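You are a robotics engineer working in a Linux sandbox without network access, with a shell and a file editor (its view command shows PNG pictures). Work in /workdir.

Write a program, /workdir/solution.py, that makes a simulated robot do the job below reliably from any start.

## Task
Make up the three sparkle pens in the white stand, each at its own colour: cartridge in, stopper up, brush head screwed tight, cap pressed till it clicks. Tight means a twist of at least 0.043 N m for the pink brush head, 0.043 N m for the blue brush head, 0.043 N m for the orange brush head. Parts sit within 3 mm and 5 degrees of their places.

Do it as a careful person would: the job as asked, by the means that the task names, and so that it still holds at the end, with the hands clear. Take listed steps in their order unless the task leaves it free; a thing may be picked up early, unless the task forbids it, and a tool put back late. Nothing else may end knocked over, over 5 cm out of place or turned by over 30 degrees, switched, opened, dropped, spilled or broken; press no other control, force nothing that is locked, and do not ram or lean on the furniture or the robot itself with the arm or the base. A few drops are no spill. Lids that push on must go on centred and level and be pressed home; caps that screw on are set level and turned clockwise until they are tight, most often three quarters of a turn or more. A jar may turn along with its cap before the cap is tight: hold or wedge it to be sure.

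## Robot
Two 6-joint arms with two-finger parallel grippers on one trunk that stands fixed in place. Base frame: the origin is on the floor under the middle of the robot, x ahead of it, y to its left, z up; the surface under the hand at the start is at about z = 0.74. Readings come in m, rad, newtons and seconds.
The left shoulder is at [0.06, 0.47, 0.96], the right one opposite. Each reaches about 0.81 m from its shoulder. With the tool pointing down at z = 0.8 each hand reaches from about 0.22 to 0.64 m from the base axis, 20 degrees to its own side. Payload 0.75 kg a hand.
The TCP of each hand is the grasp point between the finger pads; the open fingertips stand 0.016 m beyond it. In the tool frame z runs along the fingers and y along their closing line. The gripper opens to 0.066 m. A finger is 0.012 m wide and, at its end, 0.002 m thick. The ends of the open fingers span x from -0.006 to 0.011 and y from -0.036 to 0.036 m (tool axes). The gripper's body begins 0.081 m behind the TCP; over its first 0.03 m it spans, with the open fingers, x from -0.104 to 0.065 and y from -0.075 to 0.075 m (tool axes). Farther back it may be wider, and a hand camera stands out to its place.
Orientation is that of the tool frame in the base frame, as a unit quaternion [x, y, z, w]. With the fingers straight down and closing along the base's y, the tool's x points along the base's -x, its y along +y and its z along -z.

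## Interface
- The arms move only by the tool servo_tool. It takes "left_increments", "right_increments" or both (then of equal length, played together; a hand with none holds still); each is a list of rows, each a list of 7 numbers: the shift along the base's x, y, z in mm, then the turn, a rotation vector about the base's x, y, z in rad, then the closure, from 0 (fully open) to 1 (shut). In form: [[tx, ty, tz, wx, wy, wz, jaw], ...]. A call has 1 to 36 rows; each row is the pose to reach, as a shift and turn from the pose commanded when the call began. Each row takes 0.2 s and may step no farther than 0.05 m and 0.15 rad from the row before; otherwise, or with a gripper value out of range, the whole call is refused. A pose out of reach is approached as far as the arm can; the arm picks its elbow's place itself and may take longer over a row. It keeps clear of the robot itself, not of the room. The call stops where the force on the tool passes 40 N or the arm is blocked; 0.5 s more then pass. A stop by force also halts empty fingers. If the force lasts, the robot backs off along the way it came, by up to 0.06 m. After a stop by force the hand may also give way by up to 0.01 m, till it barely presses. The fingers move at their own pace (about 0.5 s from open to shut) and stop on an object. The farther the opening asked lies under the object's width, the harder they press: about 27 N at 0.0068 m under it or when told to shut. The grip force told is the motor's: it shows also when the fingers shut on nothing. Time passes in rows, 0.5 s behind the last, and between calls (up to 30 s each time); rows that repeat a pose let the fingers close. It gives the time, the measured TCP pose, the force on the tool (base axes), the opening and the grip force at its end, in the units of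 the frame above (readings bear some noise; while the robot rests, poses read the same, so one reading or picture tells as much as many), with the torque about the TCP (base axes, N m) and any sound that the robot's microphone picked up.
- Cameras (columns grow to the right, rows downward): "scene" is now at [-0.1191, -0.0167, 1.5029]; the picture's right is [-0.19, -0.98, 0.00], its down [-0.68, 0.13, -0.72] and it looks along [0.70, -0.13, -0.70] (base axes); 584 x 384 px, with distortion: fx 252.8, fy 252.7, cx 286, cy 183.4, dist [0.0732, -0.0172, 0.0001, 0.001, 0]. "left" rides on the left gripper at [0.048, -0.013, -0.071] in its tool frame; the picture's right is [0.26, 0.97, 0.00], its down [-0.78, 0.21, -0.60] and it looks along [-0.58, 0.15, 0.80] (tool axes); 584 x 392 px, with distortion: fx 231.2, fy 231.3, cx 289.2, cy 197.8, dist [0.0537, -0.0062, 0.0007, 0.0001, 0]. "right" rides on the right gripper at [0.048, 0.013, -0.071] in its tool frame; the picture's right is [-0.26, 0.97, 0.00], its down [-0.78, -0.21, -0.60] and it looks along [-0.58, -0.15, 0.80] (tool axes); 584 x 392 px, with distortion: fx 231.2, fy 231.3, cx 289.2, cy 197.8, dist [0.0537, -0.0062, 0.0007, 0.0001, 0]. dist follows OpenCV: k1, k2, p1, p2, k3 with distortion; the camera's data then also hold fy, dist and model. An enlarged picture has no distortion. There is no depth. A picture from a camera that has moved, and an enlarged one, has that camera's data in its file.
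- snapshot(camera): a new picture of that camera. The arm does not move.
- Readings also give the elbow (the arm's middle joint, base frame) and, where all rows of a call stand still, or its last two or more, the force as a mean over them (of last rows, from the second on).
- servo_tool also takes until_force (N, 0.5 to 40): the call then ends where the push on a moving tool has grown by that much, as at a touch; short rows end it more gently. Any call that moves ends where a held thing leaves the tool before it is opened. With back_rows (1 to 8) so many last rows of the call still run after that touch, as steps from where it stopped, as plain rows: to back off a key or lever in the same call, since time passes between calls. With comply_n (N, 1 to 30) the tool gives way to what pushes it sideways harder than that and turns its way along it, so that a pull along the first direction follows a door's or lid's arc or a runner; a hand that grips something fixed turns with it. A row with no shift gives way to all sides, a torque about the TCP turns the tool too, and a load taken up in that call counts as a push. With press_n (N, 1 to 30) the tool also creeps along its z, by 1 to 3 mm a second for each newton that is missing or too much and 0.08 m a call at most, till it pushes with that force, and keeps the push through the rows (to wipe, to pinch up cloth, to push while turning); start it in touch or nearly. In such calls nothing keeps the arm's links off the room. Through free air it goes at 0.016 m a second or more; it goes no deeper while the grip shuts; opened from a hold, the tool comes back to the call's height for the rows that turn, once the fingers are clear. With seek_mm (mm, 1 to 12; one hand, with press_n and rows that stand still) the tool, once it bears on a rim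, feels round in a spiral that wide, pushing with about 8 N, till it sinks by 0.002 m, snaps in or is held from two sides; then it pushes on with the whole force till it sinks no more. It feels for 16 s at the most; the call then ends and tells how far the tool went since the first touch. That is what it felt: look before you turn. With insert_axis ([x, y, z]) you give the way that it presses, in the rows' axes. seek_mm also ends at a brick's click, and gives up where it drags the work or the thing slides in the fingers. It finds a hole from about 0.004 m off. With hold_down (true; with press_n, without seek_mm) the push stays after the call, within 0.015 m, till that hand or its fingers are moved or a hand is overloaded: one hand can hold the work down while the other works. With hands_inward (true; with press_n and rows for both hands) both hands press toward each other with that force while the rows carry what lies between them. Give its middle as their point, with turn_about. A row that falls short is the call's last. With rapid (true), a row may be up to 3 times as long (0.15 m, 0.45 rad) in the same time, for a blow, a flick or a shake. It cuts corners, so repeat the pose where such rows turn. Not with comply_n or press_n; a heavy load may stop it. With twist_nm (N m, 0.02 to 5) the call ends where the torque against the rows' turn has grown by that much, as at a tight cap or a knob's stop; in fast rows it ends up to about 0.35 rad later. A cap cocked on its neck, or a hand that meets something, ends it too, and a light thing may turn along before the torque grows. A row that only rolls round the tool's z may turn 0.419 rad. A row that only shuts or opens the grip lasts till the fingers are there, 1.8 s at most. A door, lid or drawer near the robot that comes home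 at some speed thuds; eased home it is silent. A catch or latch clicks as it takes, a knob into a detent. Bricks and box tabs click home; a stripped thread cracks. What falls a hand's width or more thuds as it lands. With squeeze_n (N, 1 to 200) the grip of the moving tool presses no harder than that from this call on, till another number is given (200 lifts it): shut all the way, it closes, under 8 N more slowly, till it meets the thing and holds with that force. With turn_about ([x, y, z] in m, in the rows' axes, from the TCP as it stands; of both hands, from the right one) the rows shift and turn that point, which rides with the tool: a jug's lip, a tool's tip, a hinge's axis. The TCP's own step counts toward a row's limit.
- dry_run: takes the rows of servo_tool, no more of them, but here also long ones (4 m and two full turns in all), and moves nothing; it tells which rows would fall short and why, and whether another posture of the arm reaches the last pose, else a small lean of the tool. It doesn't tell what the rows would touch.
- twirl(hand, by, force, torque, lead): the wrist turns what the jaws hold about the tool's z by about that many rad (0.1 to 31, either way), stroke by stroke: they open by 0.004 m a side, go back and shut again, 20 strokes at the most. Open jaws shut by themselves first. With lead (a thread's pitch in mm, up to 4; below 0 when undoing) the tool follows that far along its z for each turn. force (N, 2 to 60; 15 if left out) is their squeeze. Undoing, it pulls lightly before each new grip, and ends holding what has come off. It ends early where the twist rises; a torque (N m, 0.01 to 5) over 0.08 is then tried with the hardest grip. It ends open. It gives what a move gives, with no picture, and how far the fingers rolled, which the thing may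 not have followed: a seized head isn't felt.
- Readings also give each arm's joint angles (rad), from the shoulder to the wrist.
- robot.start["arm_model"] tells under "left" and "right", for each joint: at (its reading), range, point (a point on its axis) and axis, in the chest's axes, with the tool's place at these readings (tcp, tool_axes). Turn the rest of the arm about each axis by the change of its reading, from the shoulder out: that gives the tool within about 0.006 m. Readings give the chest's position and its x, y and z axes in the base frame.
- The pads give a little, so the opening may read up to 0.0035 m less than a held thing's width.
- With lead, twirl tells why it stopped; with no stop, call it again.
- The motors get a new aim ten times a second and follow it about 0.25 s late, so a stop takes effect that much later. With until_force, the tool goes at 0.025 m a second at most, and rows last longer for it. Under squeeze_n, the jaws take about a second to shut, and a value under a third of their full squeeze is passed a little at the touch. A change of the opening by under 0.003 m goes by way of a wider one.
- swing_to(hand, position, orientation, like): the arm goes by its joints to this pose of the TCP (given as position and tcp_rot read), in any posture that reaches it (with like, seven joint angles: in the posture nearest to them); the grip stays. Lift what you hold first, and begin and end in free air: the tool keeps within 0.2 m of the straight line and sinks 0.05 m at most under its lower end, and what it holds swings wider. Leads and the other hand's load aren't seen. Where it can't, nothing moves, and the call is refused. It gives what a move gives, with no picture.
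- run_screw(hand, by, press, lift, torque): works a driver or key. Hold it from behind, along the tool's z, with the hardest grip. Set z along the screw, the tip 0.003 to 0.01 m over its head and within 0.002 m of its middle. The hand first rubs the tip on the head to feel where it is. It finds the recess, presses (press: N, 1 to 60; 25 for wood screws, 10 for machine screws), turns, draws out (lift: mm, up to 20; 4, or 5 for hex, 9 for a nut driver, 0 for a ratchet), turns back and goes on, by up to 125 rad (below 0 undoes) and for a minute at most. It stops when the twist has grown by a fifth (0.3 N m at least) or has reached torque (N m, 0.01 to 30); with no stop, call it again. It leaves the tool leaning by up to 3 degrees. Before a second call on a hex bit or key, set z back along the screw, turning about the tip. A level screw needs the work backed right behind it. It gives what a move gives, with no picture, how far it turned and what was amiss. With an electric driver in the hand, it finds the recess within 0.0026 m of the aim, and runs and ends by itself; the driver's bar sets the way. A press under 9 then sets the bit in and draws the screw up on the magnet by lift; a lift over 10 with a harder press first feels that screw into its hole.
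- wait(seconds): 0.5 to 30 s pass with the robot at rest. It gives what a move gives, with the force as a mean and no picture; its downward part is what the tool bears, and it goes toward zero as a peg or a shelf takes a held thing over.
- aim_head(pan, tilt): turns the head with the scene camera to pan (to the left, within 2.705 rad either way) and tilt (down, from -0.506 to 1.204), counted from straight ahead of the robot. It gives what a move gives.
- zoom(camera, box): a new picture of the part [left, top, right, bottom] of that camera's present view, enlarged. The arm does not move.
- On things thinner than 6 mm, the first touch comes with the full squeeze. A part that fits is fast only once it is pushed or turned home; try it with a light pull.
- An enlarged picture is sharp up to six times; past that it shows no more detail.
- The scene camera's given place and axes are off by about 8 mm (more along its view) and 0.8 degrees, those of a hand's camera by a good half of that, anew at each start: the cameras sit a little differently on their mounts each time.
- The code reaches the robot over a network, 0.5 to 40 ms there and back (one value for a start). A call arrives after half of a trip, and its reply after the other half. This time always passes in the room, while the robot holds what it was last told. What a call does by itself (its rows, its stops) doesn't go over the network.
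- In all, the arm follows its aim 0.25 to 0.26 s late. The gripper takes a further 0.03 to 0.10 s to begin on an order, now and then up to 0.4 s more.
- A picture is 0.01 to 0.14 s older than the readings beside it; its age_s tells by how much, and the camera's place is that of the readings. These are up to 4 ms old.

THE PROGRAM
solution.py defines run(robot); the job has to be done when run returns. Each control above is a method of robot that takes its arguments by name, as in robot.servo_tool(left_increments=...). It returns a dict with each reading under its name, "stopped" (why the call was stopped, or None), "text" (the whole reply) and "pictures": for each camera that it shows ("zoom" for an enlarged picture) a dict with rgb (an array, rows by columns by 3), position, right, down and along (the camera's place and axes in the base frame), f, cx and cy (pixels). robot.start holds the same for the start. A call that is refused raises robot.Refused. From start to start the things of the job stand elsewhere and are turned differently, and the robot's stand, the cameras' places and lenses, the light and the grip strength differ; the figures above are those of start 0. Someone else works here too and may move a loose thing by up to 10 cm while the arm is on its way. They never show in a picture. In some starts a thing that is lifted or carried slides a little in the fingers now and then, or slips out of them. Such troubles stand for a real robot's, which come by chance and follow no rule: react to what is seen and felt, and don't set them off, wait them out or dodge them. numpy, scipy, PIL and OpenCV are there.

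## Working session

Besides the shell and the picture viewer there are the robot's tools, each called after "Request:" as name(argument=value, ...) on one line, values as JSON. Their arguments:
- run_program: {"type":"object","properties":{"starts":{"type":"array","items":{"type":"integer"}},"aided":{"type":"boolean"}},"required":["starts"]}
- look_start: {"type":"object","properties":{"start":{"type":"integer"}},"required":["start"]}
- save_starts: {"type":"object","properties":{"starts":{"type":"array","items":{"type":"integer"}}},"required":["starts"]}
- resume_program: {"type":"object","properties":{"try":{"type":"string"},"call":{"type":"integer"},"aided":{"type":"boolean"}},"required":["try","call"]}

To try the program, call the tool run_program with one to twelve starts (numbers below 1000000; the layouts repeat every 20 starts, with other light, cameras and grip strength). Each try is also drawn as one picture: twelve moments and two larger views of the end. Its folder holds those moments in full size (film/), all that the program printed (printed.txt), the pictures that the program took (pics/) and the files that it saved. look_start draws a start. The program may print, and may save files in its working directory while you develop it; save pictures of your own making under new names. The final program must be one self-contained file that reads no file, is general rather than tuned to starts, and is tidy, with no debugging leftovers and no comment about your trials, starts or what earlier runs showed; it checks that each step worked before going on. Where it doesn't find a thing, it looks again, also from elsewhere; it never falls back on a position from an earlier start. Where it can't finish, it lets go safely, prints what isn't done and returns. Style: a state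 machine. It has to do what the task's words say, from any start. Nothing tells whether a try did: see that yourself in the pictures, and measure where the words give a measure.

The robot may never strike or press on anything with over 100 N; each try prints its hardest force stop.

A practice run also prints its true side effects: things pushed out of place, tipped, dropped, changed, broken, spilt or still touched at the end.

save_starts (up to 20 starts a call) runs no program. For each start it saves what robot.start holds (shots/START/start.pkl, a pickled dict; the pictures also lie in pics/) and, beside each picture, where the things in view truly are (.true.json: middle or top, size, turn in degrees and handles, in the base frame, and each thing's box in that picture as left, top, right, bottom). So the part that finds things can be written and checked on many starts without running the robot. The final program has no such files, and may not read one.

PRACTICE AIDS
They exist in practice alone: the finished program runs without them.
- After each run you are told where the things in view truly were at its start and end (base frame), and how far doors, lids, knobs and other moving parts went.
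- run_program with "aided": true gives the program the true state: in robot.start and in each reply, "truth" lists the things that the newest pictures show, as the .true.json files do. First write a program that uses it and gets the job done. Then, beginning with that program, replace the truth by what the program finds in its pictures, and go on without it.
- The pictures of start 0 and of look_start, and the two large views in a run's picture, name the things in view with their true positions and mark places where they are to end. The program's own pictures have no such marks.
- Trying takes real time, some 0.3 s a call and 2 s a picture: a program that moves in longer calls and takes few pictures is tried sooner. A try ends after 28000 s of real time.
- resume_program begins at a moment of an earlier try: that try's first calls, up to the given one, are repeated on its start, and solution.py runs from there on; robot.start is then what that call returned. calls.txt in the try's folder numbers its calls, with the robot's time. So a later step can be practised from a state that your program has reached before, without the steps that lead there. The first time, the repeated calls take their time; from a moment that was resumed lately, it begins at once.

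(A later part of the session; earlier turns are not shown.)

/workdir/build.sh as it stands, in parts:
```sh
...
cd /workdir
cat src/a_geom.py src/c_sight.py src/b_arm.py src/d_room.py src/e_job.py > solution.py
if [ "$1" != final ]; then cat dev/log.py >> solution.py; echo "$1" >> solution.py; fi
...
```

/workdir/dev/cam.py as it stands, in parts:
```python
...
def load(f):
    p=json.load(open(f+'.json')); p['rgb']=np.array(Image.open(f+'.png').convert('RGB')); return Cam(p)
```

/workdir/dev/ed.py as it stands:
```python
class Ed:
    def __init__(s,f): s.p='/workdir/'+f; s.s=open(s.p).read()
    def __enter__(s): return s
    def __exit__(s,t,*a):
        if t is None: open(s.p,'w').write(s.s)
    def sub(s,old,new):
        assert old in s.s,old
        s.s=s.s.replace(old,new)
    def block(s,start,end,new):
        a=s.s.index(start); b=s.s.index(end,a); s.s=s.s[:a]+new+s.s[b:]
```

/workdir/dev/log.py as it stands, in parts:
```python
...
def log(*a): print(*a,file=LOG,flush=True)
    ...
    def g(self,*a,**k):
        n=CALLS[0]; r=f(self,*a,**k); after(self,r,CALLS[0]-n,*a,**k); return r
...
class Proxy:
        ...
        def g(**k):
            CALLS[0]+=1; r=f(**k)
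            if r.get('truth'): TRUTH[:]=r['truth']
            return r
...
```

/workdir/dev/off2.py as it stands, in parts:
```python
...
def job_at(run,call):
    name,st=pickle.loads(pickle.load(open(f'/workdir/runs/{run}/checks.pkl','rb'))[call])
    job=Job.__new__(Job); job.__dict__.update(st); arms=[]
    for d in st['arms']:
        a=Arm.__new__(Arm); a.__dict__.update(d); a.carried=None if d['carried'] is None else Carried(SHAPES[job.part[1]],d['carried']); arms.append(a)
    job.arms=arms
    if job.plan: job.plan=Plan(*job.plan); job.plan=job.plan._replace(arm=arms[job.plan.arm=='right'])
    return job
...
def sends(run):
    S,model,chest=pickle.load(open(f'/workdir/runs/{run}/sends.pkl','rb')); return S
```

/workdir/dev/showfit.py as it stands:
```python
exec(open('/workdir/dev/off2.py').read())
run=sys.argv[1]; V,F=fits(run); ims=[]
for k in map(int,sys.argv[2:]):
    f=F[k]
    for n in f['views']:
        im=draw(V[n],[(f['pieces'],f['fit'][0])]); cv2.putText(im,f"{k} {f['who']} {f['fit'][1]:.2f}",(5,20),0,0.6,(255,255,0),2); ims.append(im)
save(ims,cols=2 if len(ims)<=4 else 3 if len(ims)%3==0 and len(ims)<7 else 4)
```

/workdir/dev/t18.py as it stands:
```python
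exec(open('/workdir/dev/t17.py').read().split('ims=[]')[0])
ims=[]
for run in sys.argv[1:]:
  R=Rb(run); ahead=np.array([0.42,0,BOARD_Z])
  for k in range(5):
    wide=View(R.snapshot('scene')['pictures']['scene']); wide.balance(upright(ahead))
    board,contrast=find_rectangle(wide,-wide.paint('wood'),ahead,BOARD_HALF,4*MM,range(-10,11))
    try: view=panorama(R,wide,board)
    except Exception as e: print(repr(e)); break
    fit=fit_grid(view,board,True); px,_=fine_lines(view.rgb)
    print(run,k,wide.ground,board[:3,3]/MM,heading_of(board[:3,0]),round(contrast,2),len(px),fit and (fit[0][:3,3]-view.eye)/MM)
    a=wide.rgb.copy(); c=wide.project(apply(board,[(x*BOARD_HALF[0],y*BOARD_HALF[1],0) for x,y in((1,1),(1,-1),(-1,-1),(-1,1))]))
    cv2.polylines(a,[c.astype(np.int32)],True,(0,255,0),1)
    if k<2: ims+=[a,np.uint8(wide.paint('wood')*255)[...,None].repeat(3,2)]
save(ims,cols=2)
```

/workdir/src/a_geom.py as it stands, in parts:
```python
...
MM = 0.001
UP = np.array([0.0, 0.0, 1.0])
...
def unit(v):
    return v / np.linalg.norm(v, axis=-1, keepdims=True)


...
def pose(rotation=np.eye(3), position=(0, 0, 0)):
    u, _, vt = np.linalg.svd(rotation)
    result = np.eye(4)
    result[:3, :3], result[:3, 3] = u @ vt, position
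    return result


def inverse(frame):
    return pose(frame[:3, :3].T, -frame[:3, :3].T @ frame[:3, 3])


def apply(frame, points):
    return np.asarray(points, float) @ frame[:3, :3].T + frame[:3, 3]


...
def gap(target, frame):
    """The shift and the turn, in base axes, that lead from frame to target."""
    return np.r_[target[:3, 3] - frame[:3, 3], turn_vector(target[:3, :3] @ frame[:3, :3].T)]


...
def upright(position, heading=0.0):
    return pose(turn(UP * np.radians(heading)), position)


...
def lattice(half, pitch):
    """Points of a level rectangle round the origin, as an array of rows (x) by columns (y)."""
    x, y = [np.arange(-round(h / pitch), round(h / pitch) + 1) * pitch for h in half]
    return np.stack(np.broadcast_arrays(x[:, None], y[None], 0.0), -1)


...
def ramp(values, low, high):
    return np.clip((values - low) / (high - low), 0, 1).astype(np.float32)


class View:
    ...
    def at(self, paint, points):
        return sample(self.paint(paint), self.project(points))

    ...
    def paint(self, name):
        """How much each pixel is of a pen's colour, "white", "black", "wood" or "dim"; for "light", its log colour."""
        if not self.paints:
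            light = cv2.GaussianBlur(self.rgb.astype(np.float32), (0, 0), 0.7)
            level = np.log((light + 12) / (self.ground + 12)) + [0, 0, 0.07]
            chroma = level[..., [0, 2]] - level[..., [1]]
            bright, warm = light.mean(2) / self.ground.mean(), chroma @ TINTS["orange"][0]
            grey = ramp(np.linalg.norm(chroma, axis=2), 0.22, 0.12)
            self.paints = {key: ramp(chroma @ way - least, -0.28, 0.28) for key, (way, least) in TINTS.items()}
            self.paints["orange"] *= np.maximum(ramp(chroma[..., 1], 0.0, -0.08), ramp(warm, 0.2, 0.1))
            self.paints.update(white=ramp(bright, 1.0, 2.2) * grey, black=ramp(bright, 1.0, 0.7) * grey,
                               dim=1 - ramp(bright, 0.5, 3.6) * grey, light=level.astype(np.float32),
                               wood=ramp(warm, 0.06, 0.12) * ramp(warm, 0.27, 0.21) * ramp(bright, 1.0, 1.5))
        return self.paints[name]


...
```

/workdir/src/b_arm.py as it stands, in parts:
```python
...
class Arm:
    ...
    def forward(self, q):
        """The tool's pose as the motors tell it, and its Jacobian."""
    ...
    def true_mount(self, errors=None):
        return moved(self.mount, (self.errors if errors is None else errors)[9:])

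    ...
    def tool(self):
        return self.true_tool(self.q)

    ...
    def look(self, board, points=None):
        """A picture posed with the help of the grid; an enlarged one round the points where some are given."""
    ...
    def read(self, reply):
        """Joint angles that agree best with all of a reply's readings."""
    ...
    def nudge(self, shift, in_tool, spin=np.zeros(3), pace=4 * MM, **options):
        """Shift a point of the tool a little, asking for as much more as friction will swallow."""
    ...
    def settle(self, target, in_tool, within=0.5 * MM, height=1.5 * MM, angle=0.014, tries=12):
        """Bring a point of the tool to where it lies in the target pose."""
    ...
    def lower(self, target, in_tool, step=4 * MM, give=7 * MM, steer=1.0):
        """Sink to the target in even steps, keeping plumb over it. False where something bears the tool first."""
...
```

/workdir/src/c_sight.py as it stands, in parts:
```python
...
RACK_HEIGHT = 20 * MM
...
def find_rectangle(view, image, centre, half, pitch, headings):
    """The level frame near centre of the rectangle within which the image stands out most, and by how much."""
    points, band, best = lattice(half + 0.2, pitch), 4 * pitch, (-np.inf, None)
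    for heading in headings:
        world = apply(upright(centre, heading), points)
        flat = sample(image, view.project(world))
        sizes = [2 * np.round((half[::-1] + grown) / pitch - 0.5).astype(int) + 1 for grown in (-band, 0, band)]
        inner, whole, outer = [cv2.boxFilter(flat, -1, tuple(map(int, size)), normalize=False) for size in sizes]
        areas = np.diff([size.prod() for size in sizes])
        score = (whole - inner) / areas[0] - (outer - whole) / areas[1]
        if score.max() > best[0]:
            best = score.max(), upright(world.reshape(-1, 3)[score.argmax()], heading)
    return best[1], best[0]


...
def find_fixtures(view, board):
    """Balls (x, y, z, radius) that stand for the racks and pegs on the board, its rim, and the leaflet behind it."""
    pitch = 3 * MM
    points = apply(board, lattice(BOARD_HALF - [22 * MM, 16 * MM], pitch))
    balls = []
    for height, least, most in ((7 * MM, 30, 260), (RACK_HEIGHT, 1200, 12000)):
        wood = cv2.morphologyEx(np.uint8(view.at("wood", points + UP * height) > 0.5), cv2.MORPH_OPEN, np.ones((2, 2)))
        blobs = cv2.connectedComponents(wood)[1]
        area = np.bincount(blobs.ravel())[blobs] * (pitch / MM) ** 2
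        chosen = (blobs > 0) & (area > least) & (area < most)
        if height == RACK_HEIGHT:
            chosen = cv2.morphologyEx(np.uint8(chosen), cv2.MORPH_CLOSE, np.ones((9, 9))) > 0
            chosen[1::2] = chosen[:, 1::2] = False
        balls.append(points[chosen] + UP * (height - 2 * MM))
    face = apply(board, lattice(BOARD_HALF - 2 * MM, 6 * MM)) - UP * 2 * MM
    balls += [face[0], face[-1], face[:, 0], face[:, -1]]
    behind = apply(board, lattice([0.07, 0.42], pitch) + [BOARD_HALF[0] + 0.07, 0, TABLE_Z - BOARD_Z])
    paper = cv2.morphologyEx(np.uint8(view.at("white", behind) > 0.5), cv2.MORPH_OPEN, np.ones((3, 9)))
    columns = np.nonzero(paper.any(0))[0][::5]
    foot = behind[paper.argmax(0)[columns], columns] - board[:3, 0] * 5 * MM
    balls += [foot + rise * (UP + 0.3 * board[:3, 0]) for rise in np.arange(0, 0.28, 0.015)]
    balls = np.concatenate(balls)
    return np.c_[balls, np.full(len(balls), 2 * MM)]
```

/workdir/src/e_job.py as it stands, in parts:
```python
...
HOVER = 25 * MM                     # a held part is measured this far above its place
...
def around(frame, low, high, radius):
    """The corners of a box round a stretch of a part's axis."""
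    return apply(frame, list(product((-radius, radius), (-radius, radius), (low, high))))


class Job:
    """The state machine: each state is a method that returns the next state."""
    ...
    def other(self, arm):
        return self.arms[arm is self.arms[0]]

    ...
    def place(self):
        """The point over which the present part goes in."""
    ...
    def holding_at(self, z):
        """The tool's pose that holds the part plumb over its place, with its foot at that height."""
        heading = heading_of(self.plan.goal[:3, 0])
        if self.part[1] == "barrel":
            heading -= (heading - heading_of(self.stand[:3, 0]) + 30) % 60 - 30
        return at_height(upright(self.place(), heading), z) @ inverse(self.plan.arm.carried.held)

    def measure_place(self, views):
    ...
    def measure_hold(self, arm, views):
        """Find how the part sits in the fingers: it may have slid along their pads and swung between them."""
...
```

View /workdir/v/a.png

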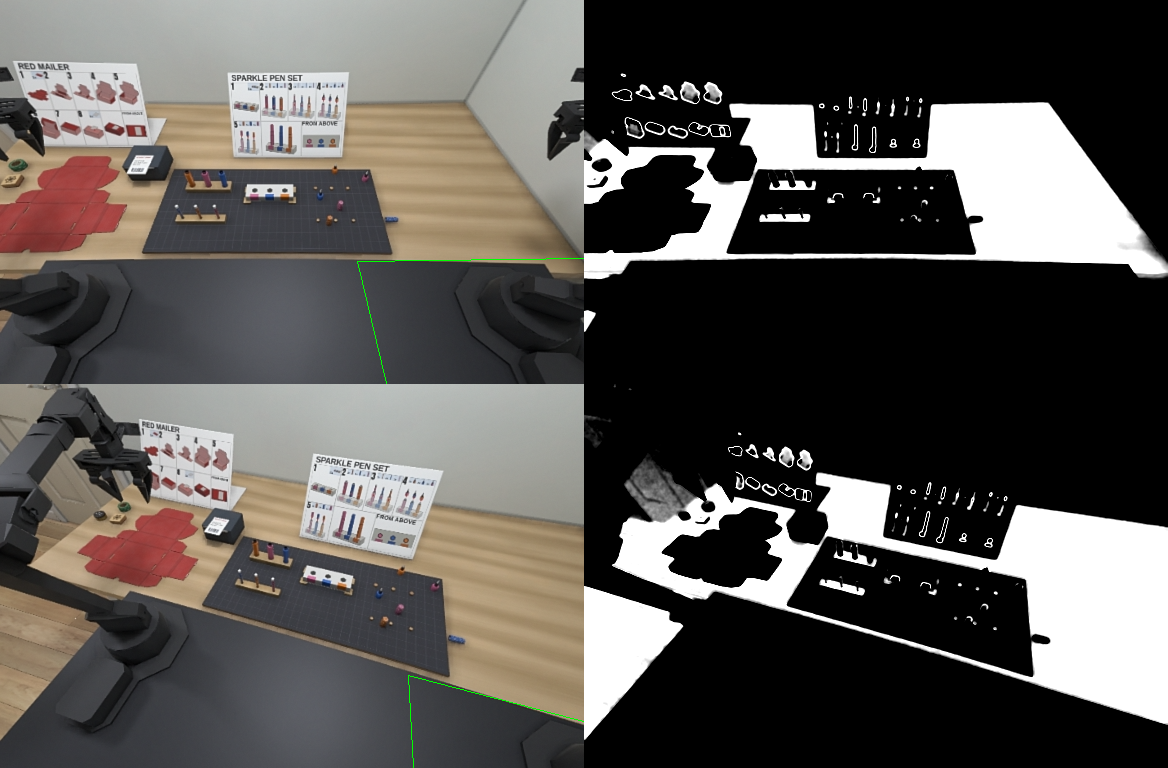

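```bash
cd /workdir; python3 - <<'E'
import sys; sys.path.insert(0,'/workdir/dev')
from ed import Ed
with Ed('src/c_sight.py') as e:
    e.sub('''    points, band, best = lattice(half + 0.2, pitch), 4 * pitch, (-np.inf, None)
''','''    points, band, best = lattice(half + 0.24, pitch), 4 * pitch, (-np.inf, None)
    within = (np.abs(points) < 0.24 - band).all(-1)
''')
    e.sub("score = (whole - inner) / areas[0] - (outer - whole) / areas[1]","score = within * ((whole - inner) / areas[0] - (outer - whole) / areas[1])")
    e.block("    for height, least, most in ((7","        chosen = (blobs",'''    for paint, height, least, most in (("wood", 7 * MM, 30, 260), ("pale", RACK_HEIGHT, 1200, 12000)):
        raised = cv2.morphologyEx(np.uint8(view.at(paint, points + UP * height) > 0.5), cv2.MORPH_OPEN, np.ones((2, 2)))
        blobs = cv2.connectedComponents(raised)[1]
        area = np.bincount(blobs.ravel())[blobs] * (pitch / MM) ** 2
''')
with Ed('src/a_geom.py') as e:
    e.sub('''        """How much each pixel is of a pen's colour, "white", "black", "wood" or "dim"; for "light", its log colour."""''',
    '''        """How much each pixel is of a pen's colour or of another paint named here; for "light", its log colour."""''')
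    e.sub('''dim=1 - ramp(bright, 0.5, 3.6) * grey, light=level.astype(np.float32),''','''dim=1 - ramp(bright, 0.5, 3.6) * grey, pale=ramp(bright, 1.4, 2.0),
                               light=level.astype(np.float32),''')
E
python3 dev/t18.py 029_start26 | cut -c1-90
cat > dev/x2.py <<'E'
def insert(self):
    arm, how = self.plan.arm, self.handling; other=self.other(arm); out=unit(arm.tool[:2,3]-arm.points[0,:2]); B=np.array([[out[0],out[1],0],[-out[1],out[0],0],[0,0,1]])
    def measure(tag):
        entry = np.r_[self.place()[:2], how.entry]
        before=apply(arm.tool,arm.carried.held[:3,3])-self.place(); p0=self.place()
        views = [camera.look(self.board, around(upright(entry), -52 * MM, 85*MM, 14 * MM)) for camera in (arm,other)]
        mid=apply(arm.tool,arm.carried.held[:3,3])-self.place()
        cam=gap(views[0].frame,arm.tool@arm.true_mount()@inverse(arm.tool@arm.true_mount())@views[0].frame)
        if tag=='hover': self.measure_place(views)
        self.measure_hold(arm,views)
        after=apply(arm.tool,arm.carried.held[:3,3])-self.place()
        log('X',tag,'joints',B@before/MM,'recal',B@(mid-before)/MM,'seen-joints',B@(after-before)/MM,'place',B@(self.place()-p0)/MM)
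    for k in range(4):
        foot=arm.carried.held[:3,3]
        if k: measure('hover')
        arm.lower(self.holding_at(how.entry+4*MM),foot,give=12*MM); measure('gate')
        arm.nudge(27*MM*UP,foot)
        if k<2: arm.settle(self.holding_at(how.entry+HOVER), foot, within=1.5 * MM, height=3 * MM, tries=6)
    return None
Job.insert=insert
E
./build.sh "$(cat dev/x2.py)
RESUME=('029_start26',381)"; grep "\] insert ('pink', 'barrel" runs/029_start26/log.txt
```

```text
029_start26 0 [62. 63. 68.] [424.  64. 752.] 0.0 0.49 20455 [ -5.95  -3.19 -17.04]
029_start26 1 [62. 63. 69.] [420.  56. 752.] 0.0 0.54 33774 [ -2.08  -9.99 -13.6 ]
029_start26 2 [62. 63. 69.] [428.  64. 752.] 0.0 0.48 29549 [  2.19  -1.39 -13.34]
029_start26 3 [62. 63. 68.] [420.91  51.99 752.  ] -1.0 0.5 16049 None
029_start26 4 [61. 62. 68.] [428.91  51.85 752.  ] -1.0 0.47 27351 [  2.65  -3.82 -13.81]
1745 solution.py
[381 t=345 r=489] insert ('pink', 'barrel')
[406 t=366 r=511] insert ('pink', 'barrel')
[439 t=394 r=540] insert ('pink', 'barrel')
[465 t=416 r=562] insert ('pink', 'barrel')
```

Request:
resume_program(try="029_start26", call=381)

```text
start 26: the program ran to its end; ended at 386 s after 63 calls; force stops 0; side effects: pens barrel pink is still touched; picture: runs/030_start26/film.png
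truly, at the start (base frame, m): pink pen barrel middle [0.47, 0.28, 0.797], turned -90.0 degrees; pink ink cartridge middle [0.34, 0.225, 0.793], turned -90.0 degrees; blue pen barrel middle [0.47, 0.225, 0.797], turned -76.0 degrees; blue ink cartridge middle [0.34, 0.335, 0.793], turned -90.0 degrees; orange pen barrel middle [0.47, 0.335, 0.797], turned -110.0 degrees; orange ink cartridge middle [0.34, 0.28, 0.793], turned -90.0 degrees; pink brush head middle [0.512, -0.261, 0.776], turned 164.0 degrees; pink brush cap middle [0.388, -0.158, 0.77], turned -50.0 degrees; blue brush head middle [0.431, -0.098, 0.776], turned 26.0 degrees; blue brush cap middle [0.351, -0.317, 0.748], turned -179.0 degrees; orange brush head middle [0.55, -0.159, 0.776], turned 91.0 degrees; orange brush cap middle [0.331, -0.118, 0.77], turned -42.0 degrees; pen stand middle [0.44, 0.07, 0.767], turned -90.0 degrees; black project board middle [0.4, 0.07, 0.756], turned -90.0 degrees; address label middle [0.526, 0.51, 0.815], turned -90.0 degrees; sparkle pen leaflet middle [0.729, 0.011, 0.873], turned -90.0 degrees
truly, at the end (base frame, m): pink pen barrel middle [0.436, 0.122, 0.849], turned -150.0 degrees; pink ink cartridge middle [0.34, 0.225, 0.793], turned -90.0 degrees; blue pen barrel middle [0.44, 0.07, 0.803], turned -150.0 degrees; blue ink cartridge middle [0.34, 0.335, 0.793], turned -90.0 degrees; orange pen barrel middle [0.44, 0.02, 0.803], turned -150.0 degrees; orange ink cartridge middle [0.34, 0.28, 0.793], turned -90.0 degrees; pink brush head middle [0.512, -0.261, 0.776], turned 164.0 degrees; pink brush cap middle [0.388, -0.158, 0.77], turned -50.0 degrees; blue brush head middle [0.431, -0.098, 0.776], turned 26.0 degrees; blue brush cap middle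 [0.351, -0.317, 0.748], turned -179.0 degrees; orange brush head middle [0.55, -0.159, 0.776], turned 91.0 degrees; orange brush cap middle [0.331, -0.118, 0.77], turned -42.0 degrees; pen stand middle [0.44, 0.07, 0.767], turned -90.0 degrees; black project board middle [0.4, 0.07, 0.756], turned -90.0 degrees; sparkle pen leaflet middle [0.729, 0.011, 0.873], turned -90.0 degrees; address label middle [0.526, 0.51, 0.815], turned -90.0 degrees
truly, parts that move: red mailer right inner wall turns from 90 (shut) to 0 (open) degrees: 0 at the start, 0 to 0 on the way, 0 at the end; red mailer right wall top turns from 90 (shut) to 0 (open) degrees: 0 at the start, 0 to 0 on the way, 0 at the end; red mailer right front ear turns from 90 (shut) to 0 (open) degrees: -0 at the start, -0 to -0 on the way, -0 at the end; red mailer right outer wall turns from 90 (shut) to 0 (open) degrees: -0 at the start, -0 to -0 on the way, -0 at the end
Not done: pink barrel, pink cartridge, pink head, pink cap, blue cartridge, blue head, blue cap, orange cartridge, orange head, orange cap
```

```bash
cd /workdir; grep "^X\|lower\|measure_hold" runs/030_start26/log.txt | cut -c1-130 | sed 's/  */ /g'; python3 dev/showfit.py 030_start26 0 2
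```

```text
 lower True n6 miss[-0.2 -0.8 0. ] F[0.7, -0.4, 1.7]
 fit#0 measure_hold [439.2 118.7 785.7] ax[0.2 0.4] h10.9 d[-0.2 1. 0. ] share 0.72 len 200
X gate joints [-0.4 0.7 3.8] recal [-1.7 -0. -0.3] seen-joints [-2.5 0.5 -0.3] place [0. 0. 0.]
 fit#2 measure_hold [439.6 117.5 806.1] ax[ 0.1 -0.7] h12.9 d[ 0.7 0.7 -0.8] share 0.69 len 165
X hover joints [-0. -0.7 25. ] recal [-1.7 0.3 -0.2] seen-joints [-1.7 1.1 -1. ] place [ 0. 0.2 -0.1]
 lower True n5 miss[0. 0.6 0.6] F[0.2, -1.0, 3.0]
 fit#3 measure_hold [439.1 116.5 785. ] ax[-0.6 -0.2] h13.1 d[-0. -0.7 -0. ] share 0.75 len 199
X gate joints [ 0.2 -0.4 3.3] recal [-2.1 0.3 -0.5] seen-joints [-1.7 -0.2 -0.5] place [0. 0. 0.]
 fit#5 measure_hold [440.6 118. 807.1] ax[ 0.1 -0.1] h3.7 d[-0. 0.7 -0.5] share 0.69 len 163
X hover joints [ 1. 0.7 25.6] recal [-1.8 0.2 -0.2] seen-joints [-2.5 0.9 -0.6] place [ 0.2 -0.1 -0. ]
 lower True n5 miss[-0.4 0.2 -0.5] F[1.4, -0.2, 3.1]
 fit#6 measure_hold [439.6 116.8 786.3] ax[-0.3 0.1] h4.1 d[-0.3 -0.5 0.4] share 0.74 len 200
X gate joints [0.3 0.1 4.4] recal [-1.9 0.5 -0.6] seen-joints [-1.8 -0.1 -0.2] place [0. 0. 0.]
 fit#8 measure_hold [435.5 118.1 806.6] ax[ 1.4 -1.2] h3.1 d[0.5 0.3 0.5] share 0.69 len 167
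X hover joints [-3.5 -2.8 24.3] recal [-2. 0.4 -0.3] seen-joints [-1.9 1.1 0.1] place [ 0. -0.1 0. ]
 lower True n7 miss[ 0.1 0.1 -0.7] F[1.1, 0.1, 1.0]
 fit#9 measure_hold [438.8 117.2 785.6] ax[-0.3 0.3] h3.7 d[-0.2 -0.4 -0.5] share 0.73 len 199
X gate joints [-0. -0.1 4.5] recal [-2.5 0.4 -0.6] seen-joints [-2.3 0. -1.1] place [0. 0. 0.]
```

View /workdir/v/a.png

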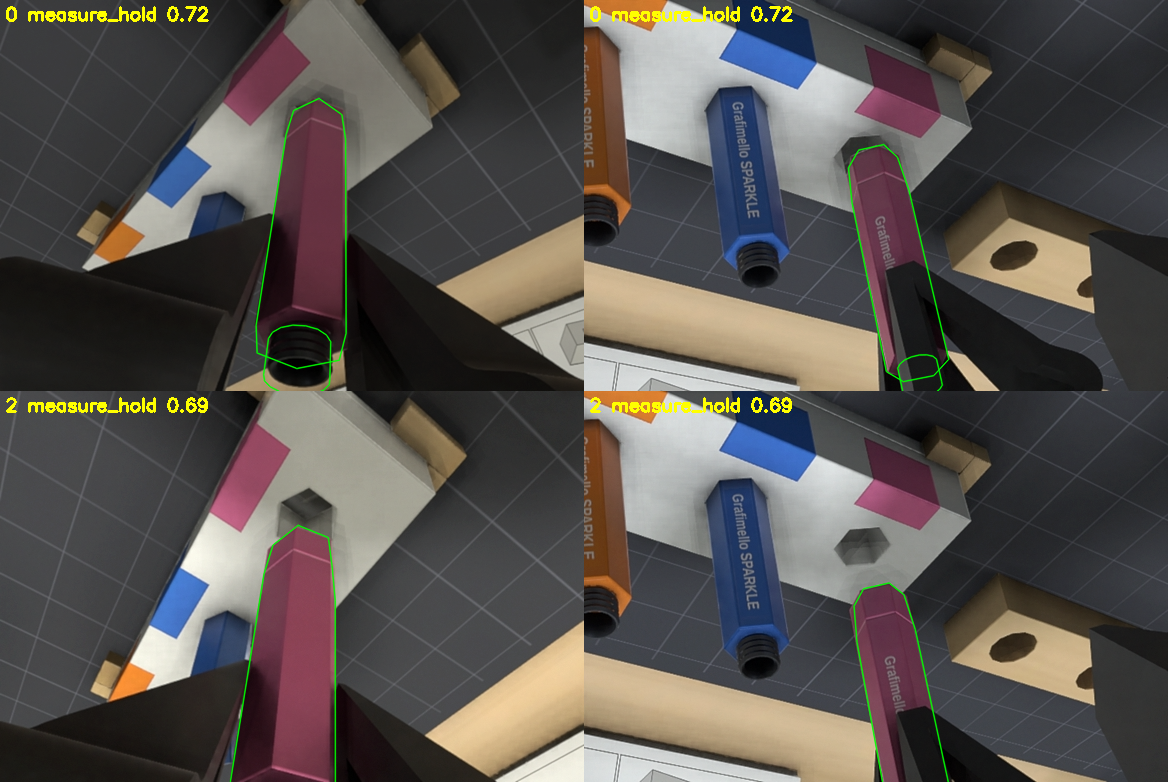

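```bash
cd /workdir; sed -n '383,400p' runs/030_start26/calls.txt | cut -c1-150; cat > dev/t19.py <<'E'
exec(open('/workdir/dev/off2.py').read())
for run in sys.argv[1:]:
    S=sends(run); out=[]
    J=pickle.load(open(f'/workdir/runs/{run}/checks.pkl','rb')); job=job_at(run,max(J))
    for f in sorted(glob.glob(f'/workdir/runs/{run}/pics/*_left.json'),key=lambda f:int(os.path.basename(f).split('_')[0]))[1:16]:
        n=int(os.path.basename(f).split('_')[0]); P=json.load(open(f)); prev=[d for d in S if d['side']=='left' and d['call']<n]
        if not prev: continue
        d=prev[-1]; r=d['reply']; T=pose(Rotation.from_quat(r['left_tcp_rot']).as_matrix(),r['left_position']); C=pose(np.c_[P['right'],P['down'],P['along']],P['position'])
        arm=job.arms[0]; g=gap(C@inverse(arm.mount),T); o=unit(T[:2,3]-arm.points[0,:2]); B=np.array([[o[0],o[1],0],[-o[1],o[0],0],[0,0,1]])
        print(n,d['call'],d['who'][0],len(d['steps']),B@g[:3]/MM,B@g[3:]*1e3,'read',gap(arm.forward(d['q2'])[0],T)*1e3,P.get('age_s'))
E
python3 dev/t19.py 030_start26 029_start26 | sed 's/  */ /g'
```

```text
383 346.6 s servo_tool
384 347.5 s servo_tool
385 348.4 s servo_tool
386 349.4 s servo_tool
387 350.3 s servo_tool
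388 350.4 s snapshot
389 350.6 s zoom
390 350.7 s snapshot
391 350.8 s zoom
392 353.0 s servo_tool
393 354.6 s servo_tool
394 355.3 s servo_tool
395 356.1 s servo_tool
396 356.8 s servo_tool
397 357.5 s servo_tool
398 357.6 s snapshot
399 357.8 s zoom
400 357.9 s snapshotTraceback (most recent call last):
  File "/workdir/dev/t19.py", line 4, in <module>
    J=pickle.load(open(f'/workdir/runs/{run}/checks.pkl','rb')); job=job_at(run,max(J))
                                                                                ~~~^^^
ValueError: max() iterable argument is empty
```

```bash
cd /workdir && ls && ls runs | tail -20 && wc -l src/*.py && cat build.sh && cat dev/t19.py
```

```text
__pycache__
build.sh
dev
mont.py
pics
runs
shots
solution.py
src
start0
t1.py
t2.py
t3.py
t4.py
t5.py
t6.py
t7.py
t8.py
tab.py
v
022_start18
022_start4
022_start5
022_start9
023_start10
023_start15
023_start18
023_start6
024_start0
025_start0
025_start1
026_start15
026_start18
026_start6
027_start6
028_start6
029_start26
029_start35
029_start38
030_start26
  282 src/a_geom.py
  238 src/b_arm.py
  312 src/c_sight.py
  104 src/d_room.py
  693 src/e_job.py
 1629 total
#!/bin/bash
# usage: build.sh [python lines appended to the dev harness] ; build.sh final
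cd /workdir
cat src/a_geom.py src/c_sight.py src/b_arm.py src/d_room.py src/e_job.py > solution.py
if [ "$1" != final ]; then cat dev/log.py >> solution.py; echo "$1" >> solution.py; fi
python3 -m py_compile solution.py && wc -l solution.py
exec(open('/workdir/dev/off2.py').read())
for run in sys.argv[1:]:
    S=sends(run); out=[]
    J=pickle.load(open(f'/workdir/runs/{run}/checks.pkl','rb')); job=job_at(run,max(J))
    for f in sorted(glob.glob(f'/workdir/runs/{run}/pics/*_left.json'),key=lambda f:int(os.path.basename(f).split('_')[0]))[1:16]:
        n=int(os.path.basename(f).split('_')[0]); P=json.load(open(f)); prev=[d for d in S if d['side']=='left' and d['call']<n]
        if not prev: continue
        d=prev[-1]; r=d['reply']; T=pose(Rotation.from_quat(r['left_tcp_rot']).as_matrix(),r['left_position']); C=pose(np.c_[P['right'],P['down'],P['along']],P['position'])
        arm=job.arms[0]; g=gap(C@inverse(arm.mount),T); o=unit(T[:2,3]-arm.points[0,:2]); B=np.array([[o[0],o[1],0],[-o[1],o[0],0],[0,0,1]])
        print(n,d['call'],d['who'][0],len(d['steps']),B@g[:3]/MM,B@g[3:]*1e3,'read',gap(arm.forward(d['q2'])[0],T)*1e3,P.get('age_s'))
```

```bash
cd /workdir && cat src/b_arm.py
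```

```text
# ---------------------------------------------------------------- the arms

JOINTS = [0, 1, 3, 4, 5, 6]                                      # the readings that belong to real joints
SLACK = np.array([4.3, 9.5, 7.5, 1.0, 2.5, 4.3]) * 1e-3          # the lag that friction surely gives each joint, rad
OPENING = 66 * MM


class Arm:
    """One arm. It learns from the grid how its hand truly lies, and moves it by true poses."""

    # Spread of the unknowns: joint zeros, the arm's foot, the camera's shift and turn on its mount.
    PRIOR = np.r_[np.radians([1.5, 1, 1, 3, 3, 5]), [15 * MM] * 3, [4 * MM] * 3, np.radians([0.4] * 3)]

    def __init__(self, robot, side):
        self.robot, self.side = robot, side
        model, chest = robot.start["arm_model"][side], np.array(robot.start["chest position"])
        self.axes = unit(np.array(model["axis"])[JOINTS])
        self.points = np.array(model["point"])[JOINTS] + chest
        self.zero = np.array(model["at"])[JOINTS]
        self.limits = np.array(model["range"])[JOINTS]
        self.home = pose(np.array(model["tool_axes"]).T, model["tcp"] + chest)
        self.mount = inverse(self.home) @ View(robot.start["pictures"][side]).told
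        self.errors, self.sightings = np.zeros(15), []
        self.load = np.zeros(6)
        self.jaw, self.carried = 0.0, None
        self.sign = 1 if side == "left" else -1
        self.read(robot.start)

    # kinematics

    def forward(self, q):
        """The tool's pose as the motors tell it, and its Jacobian."""
        rotation, shift, axes, points = np.eye(3), np.zeros(3), [], []
        for axis, point, angle in zip(self.axes, self.points, q - self.zero):
            axes.append(rotation @ axis)
            points.append(rotation @ point + shift)
            rotation = rotation @ turn(axis * angle)
            shift = points[-1] - rotation @ point
        frame = np.r_[np.c_[rotation, shift], [[0, 0, 0, 1]]] @ self.home
        return frame, np.r_[np.cross(axes, frame[:3, 3] - np.array(points)).T, np.array(axes).T]

    def solve(self, target, q):
        """The joint angles near q that the motors would tell as target."""
        for _ in range(30):
            frame, jacobian = self.forward(q)
            error = gap(target, frame)
            if np.abs(error).max() < 1e-5:
                break
            step = np.linalg.solve(jacobian.T @ jacobian + 1e-6 * np.eye(6), jacobian.T @ error)
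            q = q + step * min(1, 0.4 / np.abs(step).max())
        return q

    def posture(self, target):
        """The joint angles for a true pose, elbow up and wrist bent. None where it is not well within reach."""
        motion = shifted(target, -self.errors[6:9]) @ inverse(self.home)
        shoulder, elbow, wrist = self.points[[1, 2, 4]]
        upper, fore, reach = elbow - shoulder, wrist - elbow, apply(motion, wrist) - shoulder
        cosine = (reach @ reach - upper @ upper - fore @ fore) / (2 * np.linalg.norm(upper) * np.linalg.norm(fore))
        if not -0.8 < cosine < 0.95:
            return None
        a, d = self.axes, np.zeros(6)
        d[0] = angle_about(a[0], upper + fore, reach)
        d[2] = np.arccos(cosine) - angle_about(a[2], upper, fore)
        d[1] = angle_about(a[1], upper + turn(a[2] * d[2]) @ fore, turn(-a[0] * d[0]) @ reach)
        rest = (turn(a[0] * d[0]) @ turn(a[1] * d[1]) @ turn(a[2] * d[2])).T @ motion[:3, :3]
        d[4] = np.arccos(np.clip(a[3] @ rest @ a[5], -1, 1)) - angle_about(a[4], a[3], a[5])
        d[3] = angle_about(a[3], turn(a[4] * d[4]) @ a[5], rest @ a[5])
        d[5] = angle_about(a[5], a[4], (turn(a[3] * d[3]) @ turn(a[4] * d[4])).T @ rest @ a[4])
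        q = (self.zero + d - self.errors[:6] + np.pi) % (2 * np.pi) - np.pi
        inside = (q > self.limits[:, 0] + 0.12) & (q < self.limits[:, 1] - 0.12)
        return q if inside.all() and q[4] > 0.3 else None

    def true_tool(self, q, errors=None):
        errors = self.errors if errors is None else errors
        return shifted(self.forward(q + errors[:6])[0], errors[6:9])

    def true_mount(self, errors=None):
        return moved(self.mount, (self.errors if errors is None else errors)[9:])

    def joints_for(self, target, q):
        return self.solve(shifted(target, -self.errors[6:9]), q + self.errors[:6]) - self.errors[:6]

    @property
    def tool(self):
        return self.true_tool(self.q)

    def calibrate(self, q, camera, weight):
        """Take in one sighting of the hand camera's true pose."""
        blur = np.diag([(0.2 * MM) ** 2] * 3 + [1e-3 ** 2] * 3)
        root = np.linalg.cholesky(np.linalg.inv(np.linalg.inv(weight + np.eye(6)) + blur)).T
        self.sightings.append((q, camera, root))
        used = self.sightings[:6] + self.sightings[6:][-14:]

        def misfit(errors):
            mount = self.true_mount(errors)
            return np.array([root @ gap(seen, self.true_tool(q, errors) @ mount) for q, seen, root in used])

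        for _ in range(3 if len(used) < 6 else 1):
            base = misfit(self.errors)
            slope = np.stack([(misfit(self.errors + 1e-5 * e) - base) / 1e-5 for e in np.eye(15)], -1)
            trust = 1 / (1 + (base ** 2).mean(1) / 9) if len(used) > 5 else np.ones(len(used))
            normal = np.einsum("n,nki,nkj->ij", trust, slope, slope) + np.diag(self.PRIOR ** -2.0)
            pull = np.einsum("n,nki,nk->i", trust, slope, base) + self.errors / self.PRIOR ** 2
            self.errors = self.errors - np.linalg.solve(normal, pull)

    def glance(self, board):
        """A picture from the hand's camera, posed by the joints alone."""
        view = View(self.robot.snapshot(camera=self.side)["pictures"][self.side])
        q = self.solve(view.told @ inverse(self.mount), self.q)
        self.load, self.q = self.load + self.q - q, q
        view.frame = self.tool @ self.true_mount()
        view.balance(board)
        return view

    def look(self, board, points=None):
        """A picture posed with the help of the grid; an enlarged one round the points where some are given."""
        wide = self.glance(board)
        fit = fit_grid(wide, board, False)
        if fit and np.linalg.norm(fit[0][:3, 3] - wide.eye) < 6 * MM:
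            self.calibrate(self.q, *fit)
            reckoned, weight = self.tool @ self.true_mount(), fit[1] / 4
            firmness = np.diag(np.repeat([0.7 * MM, 3e-3], 3) ** -2.0)
            wide.frame = moved(reckoned, np.linalg.solve(weight + firmness, weight @ gap(fit[0], reckoned)))
        if points is None:
            return wide
        pixels, limit = wide.project(points), np.array(wide.rgb.shape[1::-1])
        size = limit * np.clip((np.ptp(pixels, axis=0) / limit).max(), 0.17, 0.9)
        corner = np.clip((pixels.min(0) + pixels.max(0) - size) / 2, 0, limit - size)
        return wide.enlarged(self.robot, self.side, (*corner, *(corner + size)))

    # readings and motion

    def read(self, reply):
        """Joint angles that agree best with all of a reply's readings."""
        side = self.side
        q = np.array(reply[side + "_joint angles"])[JOINTS]
        frame, jacobian = self.forward(q)
        told = pose(Rotation.from_quat(reply[side + "_tcp_rot"]).as_matrix(), reply[side + "_position"])
        sharpness = 1 / np.array([6e-5] * 3 + [8e-4] * 3)
        slope = jacobian * sharpness[:, None]
        self.q = q + np.linalg.solve(slope.T @ slope + np.eye(6) / 6e-4 ** 2, slope.T @ (gap(told, frame) * sharpness))
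        self.width = reply[side + "_grip_width"]
        self.reply = reply

    def send(self, steps, **options):
        """Play rows of shift and turn, and keep track of how far each joint's friction is taken up."""
        before = self.q
        frame = self.forward(before)[0]
        rows = [[*map(float, step[:3] / MM), *map(float, step[3:]), float(self.jaw)] for step in steps]
        self.read(self.robot.servo_tool(**{self.side + "_increments": rows}, **options))
        asked = self.solve(moved(frame, steps[-1]), self.q) - before
        made = self.q - before
        self.load = np.clip(self.load + asked - made, -1.2 * SLACK, 1.2 * SLACK)
        slid = (np.abs(made) > 2.5e-3) & (made * asked > 0)
        self.load[slid] = (np.sign(made) * 1.2 * SLACK)[slid]
        if self.carried and self.width < self.carried.shape.radius:
            self.carried = None
            raise Trouble("the part is not in the fingers")
        if self.reply["stopped"]:
            self.load = np.zeros(6)
            raise Trouble(f"the {self.side} arm was stopped: {self.reply['stopped']}")
        return self.reply

    def travel(self, targets, pace=35 * MM):
        """Go through the true poses by straight lines, leading each joint by its friction."""
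        q, lead, way = self.q, self.load, []
        for start, target in zip([self.tool] + targets, targets):
            leg = gap(target, start)
            count = int(max(np.linalg.norm(leg[:3]) / pace, np.linalg.norm(leg[3:]) / 0.1)) + 1
            for k in range(1, count + 1):
                last, q = q, self.joints_for(moved(start, leg * k / count), q)
                lead = np.clip(lead + 2 * (q - last), -SLACK, SLACK)
                way.append(self.forward(q + lead - self.load)[0])
        way.append(way[-1])
        origin = self.forward(self.q)[0]
        for first in range(0, len(way), 34):
            batch = way[first:first + 34]
            self.send([gap(frame, origin) for frame in batch])
            origin = batch[-1]

    def nudge(self, shift, in_tool, spin=np.zeros(3), pace=4 * MM, **options):
        """Shift a point of the tool a little, asking for as much more as friction will swallow."""
        frame, jacobian = self.forward(self.q)
        to_point = jacobian[:3] + np.cross(jacobian[3:].T, frame[:3, :3] @ in_tool).T
        to_joints = np.linalg.inv(jacobian)
        load = np.clip(self.load, -SLACK, SLACK) + to_joints[:, 3:] @ spin
        ask = np.array(shift, float)
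        for _ in range(60):
            pushed = load + to_joints[:, :3] @ ask
            miss = shift - to_point @ (pushed - np.clip(pushed, -SLACK, SLACK))
            ask += 0.7 * miss * (np.linalg.norm(miss) > 0.15 * MM)
        count = int(max(np.linalg.norm(shift) / pace, np.linalg.norm(spin) / 0.04)) + 1
        rows = [np.r_[ask + shift * (k / count - 1), spin * k / count] for k in range(1, count + 1)]
        return self.send(rows, **options)

    def miss(self, target, in_tool):
        return apply(target, in_tool) - apply(self.tool, in_tool)

    def settle(self, target, in_tool, within=0.5 * MM, height=1.5 * MM, angle=0.014, tries=12):
        """Bring a point of the tool to where it lies in the target pose."""
        for k in range(tries):
            miss, spin = self.miss(target, in_tool), gap(target, self.tool)[3:]
            level = np.linalg.norm(spin) < angle or k > tries / 2
            if level and np.linalg.norm(miss[:2]) < within and abs(miss[2]) < height:
                return True
            if 0 < miss[2] < height:
                miss[2] = 0
            self.nudge(0.85 * miss, in_tool, spin * (not level))
        return False

    def lower(self, target, in_tool, step=4 * MM, give=7 * MM, steer=1.0):
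        """Sink to the target in even steps, keeping plumb over it. False where something bears the tool first."""
        outward = unit(self.tool[:2, 3] - self.points[0, :2])
        gain = steer * (1.2 * np.eye(2) - 0.55 * np.outer(outward, outward))       # the arm answers best outward
        unanswered, free_force = -8 * MM, np.inf           # at first the joints' friction may swallow that much
        while True:
            miss = self.miss(target, in_tool)
            if miss[2] > -0.8 * MM:
                return True
            sink = max(1.2 * MM, -miss[2] / max(1, round(-miss[2] / step)))
            force = self.nudge(np.r_[gain @ miss[:2], -sink], in_tool)[self.side + "_force"][2]
            sunk = self.miss(target, in_tool)[2] - miss[2]
            unanswered += sink - 2 * max(sunk, 0)
            if sunk > sink / 2:
                unanswered, free_force = 0, force
            if unanswered > give or force > min(free_force + 7, 20):
                self.send([np.r_[UP * 4 * MM, 0, 0, 0]])
                return False

    def twist(self):
        """The torque that holds the fingers back from a clockwise turn, with the wrist's own friction."""
        torques = [self.send([np.zeros(6)])[self.side + "_torque"] for _ in range(4)]
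        return -np.mean(torques, axis=0) @ self.tool[:3, 2]

    def set_jaws(self, width, **options):
        self.jaw = float(np.clip(1 - width / OPENING, 0, 1))
        self.send([np.zeros(6)] * 2, **options)
```

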